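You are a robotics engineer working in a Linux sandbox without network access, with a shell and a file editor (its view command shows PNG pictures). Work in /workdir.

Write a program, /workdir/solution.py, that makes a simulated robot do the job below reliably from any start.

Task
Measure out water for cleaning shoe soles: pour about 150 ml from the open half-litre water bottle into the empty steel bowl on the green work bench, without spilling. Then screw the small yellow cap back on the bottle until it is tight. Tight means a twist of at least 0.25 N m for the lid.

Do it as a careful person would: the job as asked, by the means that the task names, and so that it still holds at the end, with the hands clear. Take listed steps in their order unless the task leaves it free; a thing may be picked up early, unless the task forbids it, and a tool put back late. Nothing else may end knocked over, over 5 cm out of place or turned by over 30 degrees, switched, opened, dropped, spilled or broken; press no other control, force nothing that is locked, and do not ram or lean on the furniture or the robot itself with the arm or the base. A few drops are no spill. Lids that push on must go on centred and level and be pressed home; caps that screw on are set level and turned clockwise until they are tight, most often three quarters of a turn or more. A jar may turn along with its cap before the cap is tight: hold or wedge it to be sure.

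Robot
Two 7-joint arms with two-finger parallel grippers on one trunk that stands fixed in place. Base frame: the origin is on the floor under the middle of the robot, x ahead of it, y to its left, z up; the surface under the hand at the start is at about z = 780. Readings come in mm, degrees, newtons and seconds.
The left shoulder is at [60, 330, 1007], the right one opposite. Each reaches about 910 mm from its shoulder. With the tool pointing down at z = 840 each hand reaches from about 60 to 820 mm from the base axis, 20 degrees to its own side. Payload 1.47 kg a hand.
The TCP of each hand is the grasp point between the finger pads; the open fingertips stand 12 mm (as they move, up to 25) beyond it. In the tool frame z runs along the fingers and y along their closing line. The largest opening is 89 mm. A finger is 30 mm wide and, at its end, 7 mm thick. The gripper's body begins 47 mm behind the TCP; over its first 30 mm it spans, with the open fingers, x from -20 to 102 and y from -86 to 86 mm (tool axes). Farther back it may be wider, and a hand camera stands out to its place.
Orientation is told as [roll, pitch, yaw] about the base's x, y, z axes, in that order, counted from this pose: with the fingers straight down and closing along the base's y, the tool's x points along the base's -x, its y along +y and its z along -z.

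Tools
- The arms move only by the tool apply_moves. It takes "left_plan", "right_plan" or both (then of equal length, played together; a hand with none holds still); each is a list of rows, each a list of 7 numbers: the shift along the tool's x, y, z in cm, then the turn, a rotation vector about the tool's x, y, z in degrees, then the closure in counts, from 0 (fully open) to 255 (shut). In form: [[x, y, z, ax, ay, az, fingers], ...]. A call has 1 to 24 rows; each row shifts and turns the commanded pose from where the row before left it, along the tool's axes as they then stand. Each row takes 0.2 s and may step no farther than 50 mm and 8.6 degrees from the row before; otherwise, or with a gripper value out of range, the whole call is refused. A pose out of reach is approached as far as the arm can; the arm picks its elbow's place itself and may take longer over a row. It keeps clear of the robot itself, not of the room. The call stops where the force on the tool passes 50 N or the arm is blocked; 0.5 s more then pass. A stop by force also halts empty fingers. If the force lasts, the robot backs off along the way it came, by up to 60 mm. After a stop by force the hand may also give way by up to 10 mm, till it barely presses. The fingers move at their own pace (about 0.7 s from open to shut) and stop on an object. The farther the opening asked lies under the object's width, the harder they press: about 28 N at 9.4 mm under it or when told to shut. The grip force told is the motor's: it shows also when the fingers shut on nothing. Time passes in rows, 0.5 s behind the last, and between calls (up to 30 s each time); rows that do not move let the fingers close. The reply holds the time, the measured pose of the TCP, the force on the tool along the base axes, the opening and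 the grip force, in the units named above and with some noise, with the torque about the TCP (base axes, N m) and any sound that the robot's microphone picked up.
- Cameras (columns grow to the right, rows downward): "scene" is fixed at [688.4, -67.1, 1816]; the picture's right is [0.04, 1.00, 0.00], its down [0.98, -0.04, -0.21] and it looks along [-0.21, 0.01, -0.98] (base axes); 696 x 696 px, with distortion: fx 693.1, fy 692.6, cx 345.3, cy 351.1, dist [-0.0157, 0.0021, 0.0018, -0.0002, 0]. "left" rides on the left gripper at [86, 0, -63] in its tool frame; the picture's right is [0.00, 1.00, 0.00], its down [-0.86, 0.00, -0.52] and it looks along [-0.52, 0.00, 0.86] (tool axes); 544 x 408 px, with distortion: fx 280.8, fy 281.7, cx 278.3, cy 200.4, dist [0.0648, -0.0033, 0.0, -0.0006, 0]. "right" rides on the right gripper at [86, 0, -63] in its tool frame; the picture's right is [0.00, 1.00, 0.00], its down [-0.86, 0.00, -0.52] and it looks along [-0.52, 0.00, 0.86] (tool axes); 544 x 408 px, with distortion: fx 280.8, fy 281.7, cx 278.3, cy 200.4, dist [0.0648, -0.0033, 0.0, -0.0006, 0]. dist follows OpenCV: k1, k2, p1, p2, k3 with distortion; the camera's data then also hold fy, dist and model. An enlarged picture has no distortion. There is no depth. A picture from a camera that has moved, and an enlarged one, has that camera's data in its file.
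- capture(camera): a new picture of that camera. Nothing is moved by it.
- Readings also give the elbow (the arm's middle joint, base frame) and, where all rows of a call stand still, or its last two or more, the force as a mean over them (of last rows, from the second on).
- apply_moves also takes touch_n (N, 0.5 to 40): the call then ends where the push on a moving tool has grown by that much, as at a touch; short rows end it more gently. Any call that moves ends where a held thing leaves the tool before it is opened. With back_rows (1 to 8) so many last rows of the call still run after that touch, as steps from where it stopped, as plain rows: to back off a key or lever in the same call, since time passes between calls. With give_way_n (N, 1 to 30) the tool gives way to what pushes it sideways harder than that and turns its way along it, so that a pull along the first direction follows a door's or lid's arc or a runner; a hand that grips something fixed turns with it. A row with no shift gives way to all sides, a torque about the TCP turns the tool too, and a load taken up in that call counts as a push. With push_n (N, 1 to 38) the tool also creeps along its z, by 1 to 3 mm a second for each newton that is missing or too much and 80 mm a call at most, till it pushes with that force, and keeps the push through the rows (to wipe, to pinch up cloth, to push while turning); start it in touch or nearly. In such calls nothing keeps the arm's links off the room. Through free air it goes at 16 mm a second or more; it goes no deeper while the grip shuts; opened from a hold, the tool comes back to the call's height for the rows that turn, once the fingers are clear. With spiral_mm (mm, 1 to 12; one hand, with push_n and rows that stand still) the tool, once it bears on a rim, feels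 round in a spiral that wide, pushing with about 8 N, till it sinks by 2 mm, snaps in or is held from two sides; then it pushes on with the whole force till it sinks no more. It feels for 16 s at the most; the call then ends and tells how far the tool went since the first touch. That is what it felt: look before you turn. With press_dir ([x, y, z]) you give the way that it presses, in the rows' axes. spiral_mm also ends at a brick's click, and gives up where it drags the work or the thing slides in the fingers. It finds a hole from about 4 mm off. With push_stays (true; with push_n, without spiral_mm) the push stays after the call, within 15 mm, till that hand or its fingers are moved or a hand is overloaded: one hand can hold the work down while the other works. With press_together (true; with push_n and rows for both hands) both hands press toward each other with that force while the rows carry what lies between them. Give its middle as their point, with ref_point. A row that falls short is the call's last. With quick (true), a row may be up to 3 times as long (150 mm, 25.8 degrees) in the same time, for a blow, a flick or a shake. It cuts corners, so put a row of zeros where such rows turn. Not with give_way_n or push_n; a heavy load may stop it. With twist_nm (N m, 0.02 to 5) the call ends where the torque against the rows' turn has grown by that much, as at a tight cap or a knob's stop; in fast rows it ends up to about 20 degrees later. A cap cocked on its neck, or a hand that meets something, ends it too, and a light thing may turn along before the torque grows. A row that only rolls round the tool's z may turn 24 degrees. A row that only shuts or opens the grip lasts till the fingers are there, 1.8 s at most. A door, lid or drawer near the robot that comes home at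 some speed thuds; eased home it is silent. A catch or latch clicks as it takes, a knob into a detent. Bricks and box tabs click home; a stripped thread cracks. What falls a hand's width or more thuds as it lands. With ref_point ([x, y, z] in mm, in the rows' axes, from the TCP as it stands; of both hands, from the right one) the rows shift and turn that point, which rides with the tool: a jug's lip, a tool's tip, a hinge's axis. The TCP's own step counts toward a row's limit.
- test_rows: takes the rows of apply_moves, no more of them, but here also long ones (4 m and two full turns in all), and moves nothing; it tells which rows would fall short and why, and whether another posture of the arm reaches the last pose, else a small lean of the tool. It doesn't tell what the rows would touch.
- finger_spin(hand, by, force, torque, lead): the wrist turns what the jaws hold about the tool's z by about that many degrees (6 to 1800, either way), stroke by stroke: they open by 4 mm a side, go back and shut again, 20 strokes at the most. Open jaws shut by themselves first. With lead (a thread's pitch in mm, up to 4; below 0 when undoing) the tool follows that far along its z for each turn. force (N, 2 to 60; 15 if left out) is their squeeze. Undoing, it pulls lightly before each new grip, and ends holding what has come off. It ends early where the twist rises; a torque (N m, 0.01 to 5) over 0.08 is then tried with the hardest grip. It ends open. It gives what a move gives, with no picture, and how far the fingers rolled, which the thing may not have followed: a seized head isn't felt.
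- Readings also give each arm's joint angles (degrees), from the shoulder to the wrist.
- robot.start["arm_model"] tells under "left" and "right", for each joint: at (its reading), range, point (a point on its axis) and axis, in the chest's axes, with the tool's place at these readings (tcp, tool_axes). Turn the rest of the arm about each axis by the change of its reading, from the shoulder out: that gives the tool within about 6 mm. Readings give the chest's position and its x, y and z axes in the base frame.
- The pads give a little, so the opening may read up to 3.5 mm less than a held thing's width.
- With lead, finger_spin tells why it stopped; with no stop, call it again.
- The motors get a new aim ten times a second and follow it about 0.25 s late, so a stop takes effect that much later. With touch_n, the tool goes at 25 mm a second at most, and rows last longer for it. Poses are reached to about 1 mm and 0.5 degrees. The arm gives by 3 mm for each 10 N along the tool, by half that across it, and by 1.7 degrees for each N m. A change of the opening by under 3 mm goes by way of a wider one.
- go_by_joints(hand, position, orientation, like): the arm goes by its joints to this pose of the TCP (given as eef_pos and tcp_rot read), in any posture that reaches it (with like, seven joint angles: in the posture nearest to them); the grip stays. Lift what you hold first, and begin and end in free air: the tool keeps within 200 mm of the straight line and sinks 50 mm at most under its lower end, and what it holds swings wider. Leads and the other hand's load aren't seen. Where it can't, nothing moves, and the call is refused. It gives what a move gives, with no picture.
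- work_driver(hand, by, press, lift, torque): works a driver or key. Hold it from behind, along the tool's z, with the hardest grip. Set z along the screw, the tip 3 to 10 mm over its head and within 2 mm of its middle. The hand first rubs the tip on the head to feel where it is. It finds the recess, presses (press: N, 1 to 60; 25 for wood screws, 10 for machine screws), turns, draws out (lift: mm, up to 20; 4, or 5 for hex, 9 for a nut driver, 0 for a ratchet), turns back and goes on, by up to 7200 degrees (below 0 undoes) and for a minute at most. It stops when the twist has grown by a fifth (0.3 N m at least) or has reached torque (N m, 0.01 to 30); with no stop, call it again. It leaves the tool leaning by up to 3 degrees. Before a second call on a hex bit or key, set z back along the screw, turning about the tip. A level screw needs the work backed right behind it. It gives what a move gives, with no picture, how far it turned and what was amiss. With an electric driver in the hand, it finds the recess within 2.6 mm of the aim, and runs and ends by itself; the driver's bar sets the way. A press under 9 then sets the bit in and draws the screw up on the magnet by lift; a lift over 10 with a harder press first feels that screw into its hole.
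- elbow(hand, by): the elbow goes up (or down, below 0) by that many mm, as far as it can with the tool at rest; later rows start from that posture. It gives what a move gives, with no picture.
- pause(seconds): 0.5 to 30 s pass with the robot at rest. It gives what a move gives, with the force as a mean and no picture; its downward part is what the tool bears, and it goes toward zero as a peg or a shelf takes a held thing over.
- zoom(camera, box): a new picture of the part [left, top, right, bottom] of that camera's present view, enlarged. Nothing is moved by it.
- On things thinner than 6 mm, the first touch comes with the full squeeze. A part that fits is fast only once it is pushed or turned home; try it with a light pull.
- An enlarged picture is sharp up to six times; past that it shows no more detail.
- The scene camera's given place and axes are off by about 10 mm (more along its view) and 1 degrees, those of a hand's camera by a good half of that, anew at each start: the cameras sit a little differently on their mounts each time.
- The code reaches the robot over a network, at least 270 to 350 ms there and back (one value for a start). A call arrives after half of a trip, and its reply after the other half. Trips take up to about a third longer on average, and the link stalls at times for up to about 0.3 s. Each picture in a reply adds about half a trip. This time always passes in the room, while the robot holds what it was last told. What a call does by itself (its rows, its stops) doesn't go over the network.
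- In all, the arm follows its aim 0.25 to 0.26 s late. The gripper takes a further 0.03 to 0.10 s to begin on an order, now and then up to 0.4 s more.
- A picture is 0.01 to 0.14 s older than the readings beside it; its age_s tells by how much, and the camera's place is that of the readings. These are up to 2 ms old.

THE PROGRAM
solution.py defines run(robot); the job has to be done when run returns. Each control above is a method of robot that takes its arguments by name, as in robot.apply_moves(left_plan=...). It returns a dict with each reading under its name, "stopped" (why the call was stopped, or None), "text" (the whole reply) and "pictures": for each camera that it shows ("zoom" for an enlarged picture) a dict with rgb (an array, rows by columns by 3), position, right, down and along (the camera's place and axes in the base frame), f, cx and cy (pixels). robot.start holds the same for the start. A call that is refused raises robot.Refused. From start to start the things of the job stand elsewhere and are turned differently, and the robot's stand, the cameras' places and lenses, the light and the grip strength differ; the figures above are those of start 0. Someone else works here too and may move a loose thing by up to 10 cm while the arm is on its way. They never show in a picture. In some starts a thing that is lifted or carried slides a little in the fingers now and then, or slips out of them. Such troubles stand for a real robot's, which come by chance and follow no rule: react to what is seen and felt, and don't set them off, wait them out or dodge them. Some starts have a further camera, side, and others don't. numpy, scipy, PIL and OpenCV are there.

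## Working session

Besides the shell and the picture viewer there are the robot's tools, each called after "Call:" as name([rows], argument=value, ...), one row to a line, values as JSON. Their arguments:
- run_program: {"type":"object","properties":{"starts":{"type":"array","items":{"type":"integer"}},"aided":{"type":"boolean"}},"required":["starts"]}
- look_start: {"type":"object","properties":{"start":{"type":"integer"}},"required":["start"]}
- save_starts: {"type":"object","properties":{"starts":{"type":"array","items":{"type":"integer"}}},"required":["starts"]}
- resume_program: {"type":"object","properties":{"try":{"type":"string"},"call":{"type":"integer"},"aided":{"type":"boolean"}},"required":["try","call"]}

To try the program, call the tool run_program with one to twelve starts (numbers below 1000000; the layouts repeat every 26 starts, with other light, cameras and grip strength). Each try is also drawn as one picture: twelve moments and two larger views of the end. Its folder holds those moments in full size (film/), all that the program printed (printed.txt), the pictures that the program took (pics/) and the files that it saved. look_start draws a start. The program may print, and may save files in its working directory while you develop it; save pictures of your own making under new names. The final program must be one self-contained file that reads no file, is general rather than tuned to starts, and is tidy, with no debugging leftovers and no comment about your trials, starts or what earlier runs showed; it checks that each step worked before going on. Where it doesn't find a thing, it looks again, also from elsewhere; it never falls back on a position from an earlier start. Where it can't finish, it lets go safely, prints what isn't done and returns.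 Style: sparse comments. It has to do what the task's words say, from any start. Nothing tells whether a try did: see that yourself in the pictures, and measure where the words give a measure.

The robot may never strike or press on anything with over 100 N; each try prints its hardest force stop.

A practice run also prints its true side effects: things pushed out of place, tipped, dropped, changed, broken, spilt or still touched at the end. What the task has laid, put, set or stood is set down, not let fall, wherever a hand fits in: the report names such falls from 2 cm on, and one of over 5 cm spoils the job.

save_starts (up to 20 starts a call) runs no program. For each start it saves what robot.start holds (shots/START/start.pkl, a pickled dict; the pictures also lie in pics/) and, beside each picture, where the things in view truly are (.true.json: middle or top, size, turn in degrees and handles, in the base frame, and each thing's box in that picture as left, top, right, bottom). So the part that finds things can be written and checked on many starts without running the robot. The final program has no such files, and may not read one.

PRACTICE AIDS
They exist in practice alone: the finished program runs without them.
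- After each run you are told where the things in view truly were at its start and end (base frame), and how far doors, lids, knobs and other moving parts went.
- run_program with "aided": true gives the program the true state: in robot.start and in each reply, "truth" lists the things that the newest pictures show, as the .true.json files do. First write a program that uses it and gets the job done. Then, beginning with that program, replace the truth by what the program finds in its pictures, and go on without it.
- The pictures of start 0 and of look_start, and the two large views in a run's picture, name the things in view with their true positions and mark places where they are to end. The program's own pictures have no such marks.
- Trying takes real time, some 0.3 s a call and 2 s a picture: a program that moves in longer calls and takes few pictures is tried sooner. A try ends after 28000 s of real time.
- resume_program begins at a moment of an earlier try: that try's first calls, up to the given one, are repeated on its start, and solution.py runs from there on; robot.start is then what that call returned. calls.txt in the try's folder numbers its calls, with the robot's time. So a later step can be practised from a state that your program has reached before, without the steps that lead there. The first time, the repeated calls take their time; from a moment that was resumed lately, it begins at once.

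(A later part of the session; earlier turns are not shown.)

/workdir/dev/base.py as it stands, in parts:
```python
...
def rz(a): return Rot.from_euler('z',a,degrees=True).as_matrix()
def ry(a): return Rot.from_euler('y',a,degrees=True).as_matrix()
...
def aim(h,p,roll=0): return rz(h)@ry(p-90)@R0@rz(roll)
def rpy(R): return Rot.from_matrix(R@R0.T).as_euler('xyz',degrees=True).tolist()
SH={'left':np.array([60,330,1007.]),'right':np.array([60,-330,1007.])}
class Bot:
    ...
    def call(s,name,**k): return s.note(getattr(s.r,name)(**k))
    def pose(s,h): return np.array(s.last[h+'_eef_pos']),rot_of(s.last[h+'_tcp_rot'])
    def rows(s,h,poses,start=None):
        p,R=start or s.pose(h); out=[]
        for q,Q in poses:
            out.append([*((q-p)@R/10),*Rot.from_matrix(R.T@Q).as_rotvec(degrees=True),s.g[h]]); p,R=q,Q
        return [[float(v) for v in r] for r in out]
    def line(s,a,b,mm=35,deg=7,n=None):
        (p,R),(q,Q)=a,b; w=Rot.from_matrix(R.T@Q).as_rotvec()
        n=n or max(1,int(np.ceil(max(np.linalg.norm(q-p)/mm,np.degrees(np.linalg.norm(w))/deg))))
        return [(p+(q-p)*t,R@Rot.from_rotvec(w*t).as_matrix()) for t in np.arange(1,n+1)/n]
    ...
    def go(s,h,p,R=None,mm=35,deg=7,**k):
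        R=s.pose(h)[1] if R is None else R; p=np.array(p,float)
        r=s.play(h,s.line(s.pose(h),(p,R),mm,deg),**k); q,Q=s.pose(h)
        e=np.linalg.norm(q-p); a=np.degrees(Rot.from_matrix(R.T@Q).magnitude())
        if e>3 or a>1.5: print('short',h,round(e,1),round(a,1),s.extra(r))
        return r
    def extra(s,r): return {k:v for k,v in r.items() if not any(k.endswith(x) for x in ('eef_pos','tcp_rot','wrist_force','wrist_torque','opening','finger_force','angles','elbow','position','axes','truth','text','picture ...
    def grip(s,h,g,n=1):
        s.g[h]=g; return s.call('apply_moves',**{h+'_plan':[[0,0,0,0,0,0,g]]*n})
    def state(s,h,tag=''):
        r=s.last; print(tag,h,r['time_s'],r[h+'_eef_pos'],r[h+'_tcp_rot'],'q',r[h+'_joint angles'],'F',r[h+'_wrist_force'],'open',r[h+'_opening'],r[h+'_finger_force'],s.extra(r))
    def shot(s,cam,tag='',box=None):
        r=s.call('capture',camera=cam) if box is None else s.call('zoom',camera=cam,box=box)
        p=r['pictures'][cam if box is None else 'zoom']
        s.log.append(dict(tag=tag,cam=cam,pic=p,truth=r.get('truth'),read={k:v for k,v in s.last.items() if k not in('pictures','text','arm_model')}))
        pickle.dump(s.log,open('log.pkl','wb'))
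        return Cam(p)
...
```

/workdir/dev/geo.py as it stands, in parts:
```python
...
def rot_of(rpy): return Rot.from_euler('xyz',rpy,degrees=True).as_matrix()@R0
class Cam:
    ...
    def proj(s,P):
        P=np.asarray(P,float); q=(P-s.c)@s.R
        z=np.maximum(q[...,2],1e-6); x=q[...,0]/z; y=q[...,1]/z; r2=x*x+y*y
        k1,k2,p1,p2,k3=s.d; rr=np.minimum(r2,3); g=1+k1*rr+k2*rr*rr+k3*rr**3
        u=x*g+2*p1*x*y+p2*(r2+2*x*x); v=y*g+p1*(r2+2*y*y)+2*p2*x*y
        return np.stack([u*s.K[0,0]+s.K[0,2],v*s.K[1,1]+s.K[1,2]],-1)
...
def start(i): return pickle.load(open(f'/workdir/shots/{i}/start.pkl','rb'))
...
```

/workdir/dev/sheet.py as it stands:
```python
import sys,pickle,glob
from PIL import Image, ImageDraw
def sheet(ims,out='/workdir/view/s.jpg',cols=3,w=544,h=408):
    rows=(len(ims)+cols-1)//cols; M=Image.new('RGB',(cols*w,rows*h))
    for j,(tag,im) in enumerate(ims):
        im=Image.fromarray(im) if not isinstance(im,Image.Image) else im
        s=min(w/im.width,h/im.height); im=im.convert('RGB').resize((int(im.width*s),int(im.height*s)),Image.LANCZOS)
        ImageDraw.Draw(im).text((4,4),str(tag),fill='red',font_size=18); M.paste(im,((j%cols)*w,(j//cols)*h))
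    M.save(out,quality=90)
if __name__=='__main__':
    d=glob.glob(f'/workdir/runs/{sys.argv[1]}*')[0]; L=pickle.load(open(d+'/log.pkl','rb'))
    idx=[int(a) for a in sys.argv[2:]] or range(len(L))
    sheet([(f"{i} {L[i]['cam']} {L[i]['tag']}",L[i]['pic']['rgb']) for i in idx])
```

Call:
run_program(starts=[8], aided=true)

```text
start 8: the program crashed; ended at 24 s after 13 calls; force stops 0; side effects: bottle is still touched; picture: runs/006_start8/film.png
truly, at the start (base frame, mm): water bottle middle [701.0, -60.0, 886.0], turned -79.0 degrees; steel water bowl middle [707.0, 271.0, 813.0], turned 56.0 degrees
truly, at the end (base frame, mm): water bottle middle [645.0, -50.0, 887.0], turned -79.0 degrees; steel water bowl middle [707.0, 271.0, 813.0], turned 56.0 degrees; lid middle [720.0, -180.0, 786.0], turned -90.0 degrees; sole brush middle [800.0, -280.0, 797.0], turned -70.0 degrees; right bench drawer middle [756.0, -87.0, 662.0], slid to 0.0 (shut 0.0, open 330.0)
truly, parts that move: right bench drawer slides from 0 (shut) to 330 (open) mm: 0 at the start, 0 to 0 on the way, 0 at the end; right small cupboard door turns from 0 (shut) to 112 (open) degrees: 0 at the start, 0 to 0 on the way, 0 at the end
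7 (left hand): the force on the tool changed by as much as was asked; the commanded pose now lies on the row's line, as far along as the tool got", 'stopped in row 7 (left hand)': "the force on the tool changed by as much as was asked; the commanded pose now lies on the row's line, as far along as the tool got"}
set left 15.9 [644.8, -49.7, 876.7] [0.0, -65.0, -25.3] q [23.4, 32.7, 11.0, 102.2, -154.7, 21.9, -25.9] F [0.1, -0.3, -2.2] open 60.3 27.4 {'stopped': "stopped in row 7 (left hand): the force on the tool changed by as much as was asked; the commanded pose now lies on the row's line, as far along as the tool got", 'stopped in row 7 (left hand)': "the force on the tool changed by as much as was asked; the commanded pose now lies on the row's line, as far along as the tool got"}
short right 44.5 3.3 {'right hand out of reach, approached as far as the arm can': 'row 10 (row 10: joint 7 at its end (1 is at the shoulder); short by 12.0 mm and 1.0 degrees)'}
 right 18.9 [687.0, -229.9, 932.2] [-0.5, -1.8, 37.3] q [148.2, -83.5, -70.9, 72.5, -90.0, 108.5, -175.6] F [0.4, -0.5, 0.6] open 56.2 0.0 {'right hand out of reach, approached as far as the arm can': 'row 10 (row 10: joint 7 at its end (1 is at the shoulder); short by 12.0 mm and 1.0 degrees)'}
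short right 105.6 3.3 {'right hand out of reach, approached as far as the arm can': 'row 1 (row 1: joint 7 at its end (1 is at the shoulder); short by 19.0 mm and 1.0 degrees)'}
Traceback (most recent call last):
  File "solution.py", line 17, in run
    b.go(Rr,C+[0,0,10],Q,mm=3,touch_n=3); b.state(Rr,'touch')
    ~~~~^^^^^^^^^^^^^^^^^^^^^^^^^^^^^^^^
  File "/workdir/dev/base.py", line 38, in go
    r=s.play(h,s.line(s.pose(h),(p,R),mm,deg),**k); q,Q=s.pose(h)
  File "/workdir/dev/base.py", line 33, in play
    r=s.call('apply_moves',**{h+'_plan':s.rows(h,poses[i:i+24])},**k)
  File "/workdir/dev/base.py", line 20, in call
    def call(s,name,**k): return s.note(getattr(s.r,name)(**k))
                                        ~~~~~~~~~~~~~~~~~^^^^^
Refused: row 1 steps farther than a row can; nothing moved
```

```bash
cd /workdir
cat > dev/kin.py <<'E'
import numpy as np, sys
sys.path.insert(0,'/workdir/dev')
from base import *
from geo import start
class Kin:
    def __init__(s,m):
        s.at=np.array(m['at']); s.lim=np.array(m['range']); s.pt=np.array(m['point'])+[0,0,1007.]; s.ax=np.array(m['axis']); s.ax/=np.linalg.norm(s.ax,axis=1)[:,None]
        s.p=np.array(m['tcp'])+[0,0,1007.]; s.R=np.array(m['tool_axes']).T
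    def fk(s,q):
        R=np.eye(3); t=np.zeros(3); P=[];A=[]
        Rs=Rot.from_rotvec(s.ax*np.radians(np.array(q)-s.at)[:,None]).as_matrix()
        for i in range(7):
            P.append(R@s.pt[i]+t); A.append(R@s.ax[i])
            t=t+R@(s.pt[i]-Rs[i]@s.pt[i]); R=R@Rs[i]
        return R@s.p+t,R@s.R,np.array(P),np.array(A)
if __name__=='__main__':
    m=start(1)['arm_model']
    for h,q in (('left',[-50.0,68.3,70.9,104.6,-158.3,11.7,11.3]),('left',[21.3,42.7,10.5,84.7,-145.8,11.6,-38.1]),('right',[148.2,-83.5,-70.9,72.5,-90.0,108.5,-175.6]),('left',[0,0,0,0,0,0,0]),('right',[0,0,0,0,0,0,0])):
        k=Kin(m[h]); p,R,P,A=k.fk(q); print(h,p,np.round(rpy(R),1),'elbow',P[3],'wrist',P[4],'in tool',(P[4]-p)@R)
    def wdist(p,R,j):
        j=np.radians(j); w=p+np.c_[-76*np.cos(j),-76*np.sin(j),np.full(len(j),-247)]@R.T
        return np.linalg.norm(w-SH['left'],axis=1)
    for W in ([926,388],[860,47],[893,307],[882,200],[834,335],[707,271],[743,485],[362,180]):
        W=np.array(W+[890.]); d=W-SH['left']; az=np.degrees(np.arctan2(d[1],d[0]))
        for pitch in (25,15):
          out=[]
          for jr in ((-60,60),(-100,100),(-165,165)):
            best=(1e9,)
            for psi in range(20,111,5):
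              for de in range(20,101,10):
                u=np.array([np.cos(np.radians(psi)),np.sin(np.radians(psi)),0])
                p=W-u*116-d/np.linalg.norm(d)*35
                v=max(wdist(p,rz(psi)@ry(phi)@aim(-de,pitch),np.arange(jr[0],jr[1]+1,5)).min() for phi in (65,88))
                best=min(best,(round(v),psi,de))
            out.append(best)
          print(W[:2],round(az),pitch,out)
E
python3 dev/kin.py
```

```text
left [695.   131.69 890.4 ] [-66.6   9.4  59.5] elbow [ 277.09  511.52 1099.35] wrist [551.7  322.82 988.48] in tool [ -74.55  -14.89 -246.79]
left [700.32 -60.38 876.9 ] [ -0.3 -62.2 -25.1] elbow [ 277.01  235.13 1187.32] wrist [ 548.44   63.99 1044.69] in tool [ -59.82   46.92 -246.79]
right [ 686.33 -230.03  931.33] [-0.5 -1.7 37.3] elbow [ 331.87 -440.22 1057.28] wrist [ 622.73 -283.4  1175.86] in tool [  75.79   -5.87 -246.8 ]
left [ -41.05  329.96 1889.28] [-180.   -0.    0.] elbow [ 112.5   330.01 1300.  ] wrist [  34.97  329.98 1642.49] in tool [ -76.02    0.   -246.79]
right [ -41.07 -329.96 1889.17] [180.  -0.  -0.] elbow [ 112.51 -330.01 1299.98] wrist [  34.96 -330.02 1642.38] in tool [ -76.02    0.04 -246.8 ]
[926. 388.] 4 25 [(621, 100, 100), (598, 85, 100), (573, 75, 80)]
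[926. 388.] 4 15 [(602, 90, 70), (579, 80, 100), (555, 65, 80)]
[860.  47.] -19 25 [(602, 75, 100), (579, 65, 60), (554, 55, 80)]
[860.  47.] -19 15 [(583, 65, 70), (560, 55, 100), (536, 45, 80)]
[893. 307.] -2 25 [(587, 95, 100), (564, 80, 100), (539, 70, 80)]
[893. 307.] -2 15 [(568, 85, 70), (545, 70, 100), (521, 60, 80)]
[882. 200.] -9 25 [(586, 85, 100), (562, 75, 100), (538, 65, 80)]
[882. 200.] -9 15 [(567, 75, 70), (544, 65, 60), (520, 55, 80)]
[834. 335.] 0 25 [(528, 95, 100), (505, 85, 60), (481, 70, 80)]
[834. 335.] 0 15 [(509, 85, 100), (486, 75, 100), (462, 65, 80)]
[707. 271.] -5 25 [(406, 90, 60), (382, 80, 60), (358, 65, 80)]
[707. 271.] -5 15 [(387, 80, 60), (363, 70, 60), (339, 55, 80)]
[743. 485.] 13 25 [(455, 110, 100), (432, 95, 60), (408, 85, 80)]
[743. 485.] 13 15 [(437, 95, 100), (414, 85, 60), (389, 75, 80)]
[362. 180.] -26 25 [(103, 65, 90), (79, 55, 90), (57, 45, 60)]
[362. 180.] -26 15 [(83, 60, 90), (61, 50, 90), (38, 35, 60)]
```

```bash
cd /workdir; python3 - <<'E'
import re
s=open('dev/base.py').read()
s=s.replace("""            r=s.call('apply_moves',**{h+'_plan':s.rows(h,poses[i:i+24])},**k)
            if r['stopped']: print('stopped',r['stopped']); break""","""            r=s.call('apply_moves',**{h+'_plan':s.rows(h,poses[i:i+24])},**k)
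            if r['stopped'] or np.linalg.norm(s.pose(h)[0]-poses[i:i+24][-1][0])>10: break""")
s=s.replace("print('short',h,round(e,1),round(a,1),s.extra(r))","print('short',h,round(e,1),round(a,1),str(s.extra(r))[:200])")
s=s.replace("r[h+'_finger_force'],s.extra(r))","r[h+'_finger_force'])")
s=s.replace("    def extra(","""    def joints(s,h,p,R,like):
        return s.call('go_by_joints',hand=h,position=[float(v) for v in p],orientation=rpy(R),like=like)
    def extra(""")
open('dev/base.py','w').write(s)
E
cat > solution.py <<'E'
import sys; sys.path.insert(0,'/workdir/dev')
from base import *
def run(robot):
    b=Bot(robot); L='left'; Rr='right'
    B=np.array(b.T['water bottle']['centre']); C=np.array([720,-180,780.])
    d=B-SH[L]; az=np.degrees(np.arctan2(d[1],d[0]))
    b.joints(Rr,[480,-330,1100],aim(180,90),[0,0,0,90,0,90,0]); b.state(Rr)
    R=aim(az+6,25); G=np.array([B[0],B[1],780+97.])
    b.go(L,G-R[:,2]*150,R)
    b.go(L,G,R,mm=20)
    b.grip(L,255)
    S=np.array([645,-60,780+97.])
    b.go(L,G+[0,0,12],R,mm=5); b.go(L,S+[0,0,12],R,mm=15); b.go(L,S-[0,0,5],R,mm=3,touch_n=4); b.state(L,'set')
    Q=aim(193,90); b.g[Rr]=95
    b.go(Rr,C+[-10,-30,130],Q); b.state(Rr); b.shot(Rr,'cap130')
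    b.go(Rr,C+[0,0,55],Q); b.shot(Rr,'cap55')
    b.go(Rr,C+[0,0,10],Q,mm=3,touch_n=3); b.state(Rr,'touch')
    b.go(Rr,b.pose(Rr)[0]+[0,0,6],Q); b.state(Rr); b.shot(Rr,'low')
    b.grip(Rr,255); b.state(Rr,'shut')
    b.go(Rr,C+[0,0,70],Q); b.shot(Rr,'held'); print(b.T['lid'],b.pose(Rr)[0])
    b.go(Rr,C+[-80,-30,260],Q); b.shot(L,'l'); N=np.array(b.T['water bottle']['centre']); print(b.T['water bottle']); N[2]=993
    b.go(Rr,N+[0,0,50],Q); b.state(Rr,'over'); b.shot(Rr,'over50')
    b.go(Rr,N+[0,0,36],Q); b.shot(Rr,'over36'); print(b.T['lid'],b.pose(Rr)[0])
    b.go(Rr,N+[0,0,10],Q,mm=2,touch_n=3); b.state(Rr,'touch'); b.shot(Rr,'touch'); print(b.T['lid'])
    r=b.call('finger_spin',hand=Rr,by=720,force=15,torque=0.4,lead=3); b.state(Rr,'spin'); print(b.extra(r)); b.state(L)
    b.shot(Rr,'spun'); print(b.T['lid'],b.T['water bottle'])
E
```

```text
(no output)
```

Call:
run_program(starts=[8], aided=true)

```text
start 8: the program ran to its end; ended at 72 s after 27 calls; force stops 0; side effects: bottle is still touched; picture: runs/007_start8/film.png
truly, at the start (base frame, mm): water bottle middle [701.0, -60.0, 886.0], turned -79.0 degrees; steel water bowl middle [707.0, 271.0, 813.0], turned 56.0 degrees
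truly, at the end (base frame, mm): water bottle middle [644.0, -60.0, 887.0], turned -72.0 degrees; steel water bowl middle [707.0, 271.0, 813.0], turned 56.0 degrees; lid middle [645.0, -60.0, 990.0], turned 6.0 degrees; right bench drawer middle [756.0, -87.0, 662.0], slid to 0.0 (shut 0.0, open 330.0); sole brush middle [800.0, -280.0, 797.0], turned -70.0 degrees
truly, parts that move: right bench drawer slides from 0 (shut) to 330 (open) mm: 0 at the start, 0 to 0 on the way, 0 at the end; right small cupboard door turns from 0 (shut) to 112 (open) degrees: 0 at the start, 0 to 0 on the way, 0 at the end
 65.5, -2.4, 72.4, -1.3] F [1.0, 0.0, 0.7] open 55.9 0.0
short right 11.9 0.3 {'stopped': "stopped in row 14 (right hand): the force on the tool changed by as much as was asked; the commanded pose now lies on the row's line, as far along as the tool got", 'stopped in row 14 (ri
touch right 27.5 [721.0, -181.0, 801.8] [0.3, 0.0, -167.0] q [10.8, 52.2, 3.3, 66.5, -3.3, 61.4, 1.4] F [0.3, -1.2, 0.2] open 55.9 0.2
 right 29.4 [720.5, -180.2, 806.9] [-0.2, 0.1, -167.0] q [10.5, 51.7, 3.6, 66.6, -3.0, 61.7, 1.2] F [-0.7, -0.3, 0.0] open 55.9 0.0
shut right 31.9 [720.7, -180.2, 807.1] [-0.2, 0.1, -167.0] q [10.5, 51.8, 3.6, 66.5, -3.0, 61.8, 1.2] F [-0.3, 0.0, -0.3] open 31.1 27.4
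{'name': 'lid', 'centre': [719.0, -181.0, 831.0], 'size': [32.0, 32.0, 13.0], 'yaw': -89.0, 'tilt': 0, 'foot_top_z': [825.0, 838.0]} [ 719.5 -180.5  849.8]
{'name': 'water bottle', 'centre': [646.0, -61.0, 887.0], 'size': [64.0, 64.0, 213.0], 'yaw': -78.0, 'tilt': 0, 'foot_top_z': [780.0, 993.0]}
over right 38.5 [646.3, -60.2, 1043.1] [0.1, 0.1, -167.0] q [21.8, 40.7, 6.4, 46.5, -4.3, 92.8, 13.4] F [0.6, 0.5, -0.6] open 31.1 27.4
{'name': 'lid', 'centre': [646.0, -61.0, 1013.0], 'size': [32.0, 32.0, 13.0], 'yaw': -89.0, 'tilt': 0, 'foot_top_z': [1007.0, 1020.0]} [ 646.7  -61.2 1028.9]
short right 6.0 0.4 {'stopped': "stopped in row 13 (right hand): the force on the tool changed by as much as was asked; the commanded pose now lies on the row's line, as far along as the tool got", 'stopped in row 13 (ri
touch right 44.4 [645.6, -61.1, 1009.0] [-0.2, 0.3, -167.0] q [20.9, 37.3, 6.6, 57.9, -3.9, 84.6, 13.5] F [0.4, 1.0, 0.1] open 31.1 27.6
{'name': 'lid', 'centre': [645.0, -61.0, 993.0], 'size': [32.0, 32.0, 13.0], 'yaw': -89.0, 'tilt': 0, 'foot_top_z': [987.0, 1000.0]}
spin right 71.3 [645.3, -60.9, 1006.5] [-0.4, -0.3, 160.3] q [23.7, 37.4, 1.5, 57.9, -0.4, 84.6, 44.6] F [0.3, -0.3, 0.9] open 46.3 0.1
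{'stopped': 'the twist at the wrist rose to the torque asked for', 'left_mean force': [-0.05, -0.04, -3.09], 'right_mean force': [-0.03, 0.13, -0.12], 'fingers rolled': 255.0, 'strokes': 4}
 left 71.3 [645.0, -60.3, 878.7] [0.2, -65.1, -25.4] q [25.3, 33.3, 9.8, 100.7, -152.4, 21.6, -27.4] F [-0.5, 0.0, -2.9] open 59.1 24.1
{'name': 'lid', 'centre': [645.0, -60.0, 990.0], 'size': [32.0, 32.0, 13.0], 'yaw': 6.0, 'tilt': 0, 'foot_top_z': [983.0, 997.0]} {'name': 'water bottle', 'centre': [644.0, -60.0, 887.0], 'size': [64.0, 64.0, 213.0], 'yaw': -72.0, 'tilt': 0, 'foot_top_z': [780.0, 994.0]}
```

```bash
cd /workdir; head -5 runs/007*/printed.txt | cut -c1-220; python3 dev/sheet.py 007
```

```text
 right 3.6 [479.9, -330.2, 1099.9] [0.0, 0.0, 179.9] q [1.4, -11.1, -1.3, 107.0, -0.2, 84.1, 0.3] F [0.2, 0.2, -0.4] open 88.7 0.2
short left 6.5 0.2 {'stopped': "stopped in row 6 (left hand): the force on the tool changed by as much as was asked; the commanded pose now lies on the row's line, as far along as the tool got", 'stopped in row 6 (left 
set left 17.2 [645.9, -60.3, 878.4] [0.1, -65.1, -25.3] q [25.2, 33.5, 9.8, 100.5, -152.6, 21.5, -27.3] F [-0.4, 0.2, -2.9] open 59.9 27.3
 right 20.8 [710.0, -209.9, 910.2] [-0.1, -0.2, -167.1] q [8.2, 42.3, 3.6, 65.5, -2.4, 72.4, -1.3] F [1.0, 0.0, 0.7] open 55.9 0.0
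short right 11.9 0.3 {'stopped': "stopped in row 14 (right hand): the force on the tool changed by as much as was asked; the commanded pose now lies on the row's line, as far along as the tool got", 'stopped in row 14 (r
```

View /workdir/view/s.jpg

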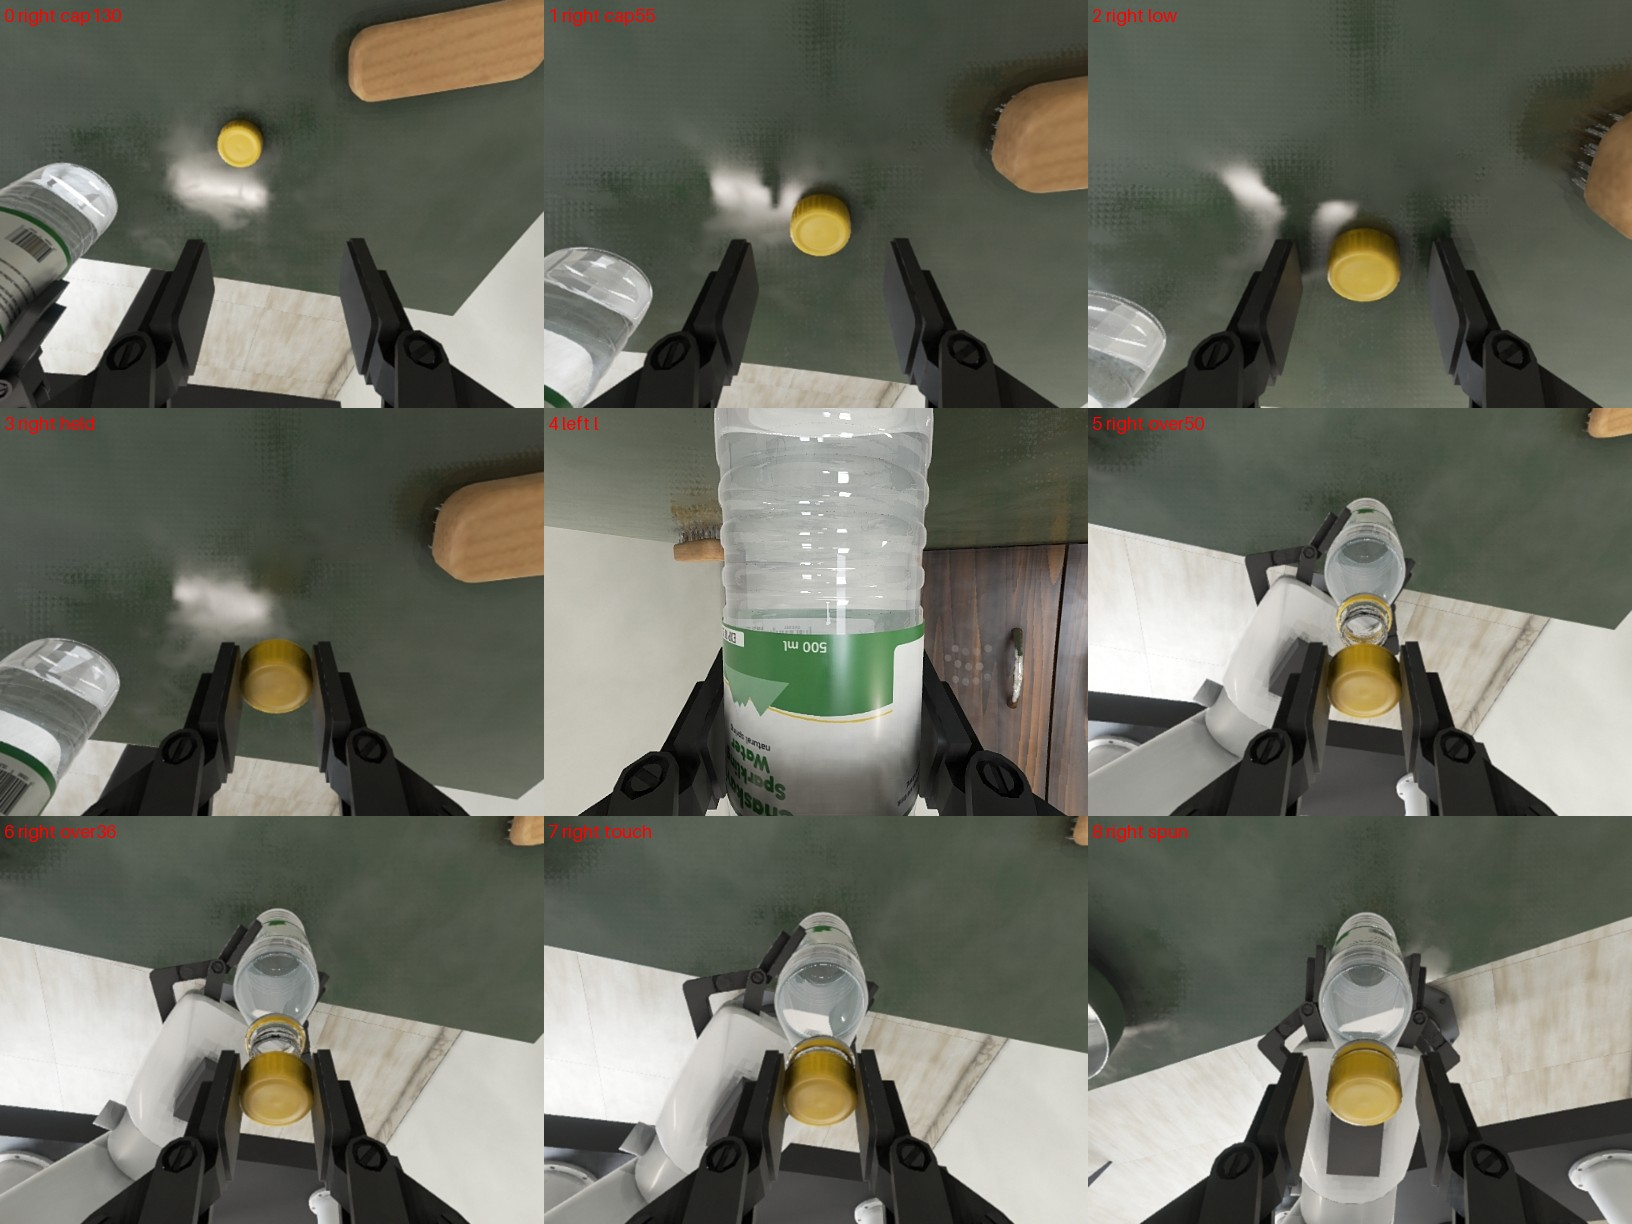

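```bash
cd /workdir
cat > /tmp/a.py <<'E'
import sys; sys.path.insert(0,'/workdir/dev')
from geo import *
from sheet import sheet
ims=[]
for i,h in ((6,'right'),(17,'right'),(1,'right'),(10,'right')):
    s=start(i); c=Cam(s['pictures'][h]); R=rot_of(s[h+'_tcp_rot']); p=np.array(s[h+'_eef_pos'])
    k=3; im=cv2.resize((255*(c.rgb[220:408,0:272]/255.)**0.6).astype(np.uint8),None,fx=k,fy=k,interpolation=cv2.INTER_CUBIC)
    def L(a,b,col):
        uv=(c.proj(p+np.linspace(a,b,10)@R.T)-[0,220]+0.5)*k
        cv2.polylines(im,[uv.astype(np.int32)],False,col,1)
    y=-44.35
    L([-15,y,12],[-15,y,-30],(255,0,0)); L([15,y,12],[15,y,-30],(255,0,0)); L([15,y,12],[-15,y,12],(255,0,0)); L([15,y-7,12],[15,y-7,-30],(0,255,0))
    ims.append((i,im))
sheet(ims,cols=2,w=816,h=564)
E
python3 /tmp/a.py
```

```text
(no output)
```

View /workdir/view/s.jpg

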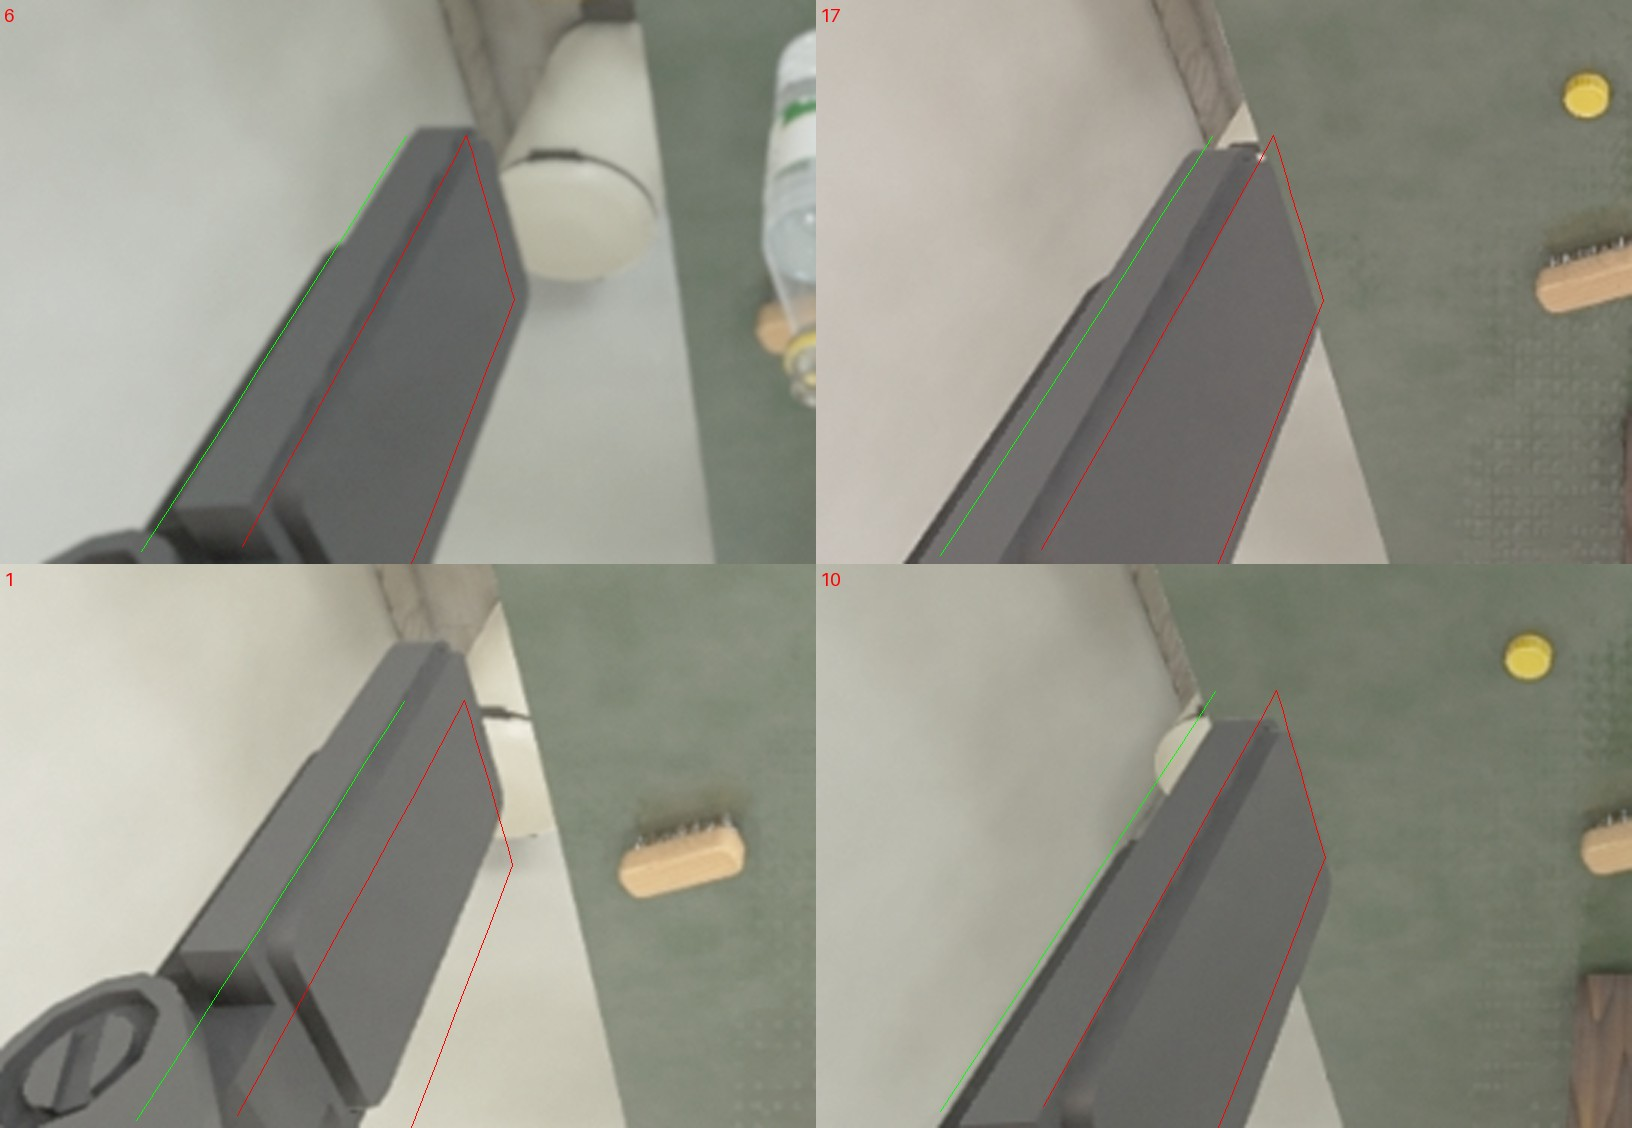

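```bash
cd /workdir; cat > solution.py <<'E'
import sys; sys.path.insert(0,'/workdir/dev')
from base import *
def unit(a): return np.array([np.cos(np.radians(a)),np.sin(np.radians(a)),0])
def azim(h,p): d=np.array(p[:2])-SH[h][:2]; return np.degrees(np.arctan2(d[1],d[0]))
def wd(p,R,lo=-60,hi=60):
    j=np.radians(np.arange(lo,hi+1,5)); w=p+np.c_[-76*np.cos(j),-76*np.sin(j),np.full(len(j),-247)]@R.T
    return np.linalg.norm(w-SH['left'],axis=1).min()
def run(robot):
    b=Bot(robot); L='left'; Rr='right'
    for h in (L,Rr): b.log.append(dict(tag='start',cam=h,pic=robot.start['pictures'][h],truth=robot.start['truth'],read={k:v for k,v in robot.start.items() if k not in('pictures','text','arm_model')}))
    B=np.array(b.T['water bottle']['centre']); W=np.array(b.T['steel water bowl']['centre'])
    plans={h+'_plan':b.rows(h,b.line(b.pose(h),(np.array([400,y,1150.]),aim(0,66)),n=8)) for h,y in((L,200),(Rr,-200))}
    b.call('apply_moves',**plans); b.shot(L,'s1'); b.shot(Rr,'s1')
    b.joints(Rr,[450,-330,1250],aim(20,15,180),[0,0,0,90,0,20,0]); b.shot(Rr,'s2')
    b.joints(L,[450,130,1080],aim(-20,45),[20,0,0,100,-140,20,-40]); b.shot(L,'s2')
    b.state(Rr); b.state(L)
    az=azim(L,B); G=np.array([B[0],B[1],780+97.]); R=aim(az+10,25)
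    aw=azim(L,W); C=[]
    for psi in range(40,96,5):
        for off in (0,15,30):
            P=np.array([W[0],W[1],890])-unit(psi)*138-unit(aw)*off
            v=max(wd(P,rz(psi)@ry(f)@aim(-78,25)) for f in (0,45,88))
            C.append((max(0,v-560)+0.5*abs(psi-min(aw+88,90))+0.5*off,psi,off,v,P))
    c,psi,off,v,P=min(C,key=lambda c:c[0])
    S=np.array([680,-160,877.]); RS=aim(azim(L,S)+10,25)
    Q=lambda f:(P,rz(psi)@ry(f)@aim(-78,25))
    path=[(G-R[:,2]*200,R),(G,R),(G+[0,0,20],R),Q(0),Q(45),Q(90),Q(45),Q(0),(S,RS)]
    print('dist',round(np.hypot(*(B-SH[L])[:2])),'psi',psi,off,round(v),b.extra(b.call('test_rows',left_plan=b.rows(L,path))))
    for back in (200,110,60):
        b.go(L,G-R[:,2]*back,R,mm=45); b.shot(L,f'pre{back}')
    b.state(L)
E
```

```text
(no output)
```

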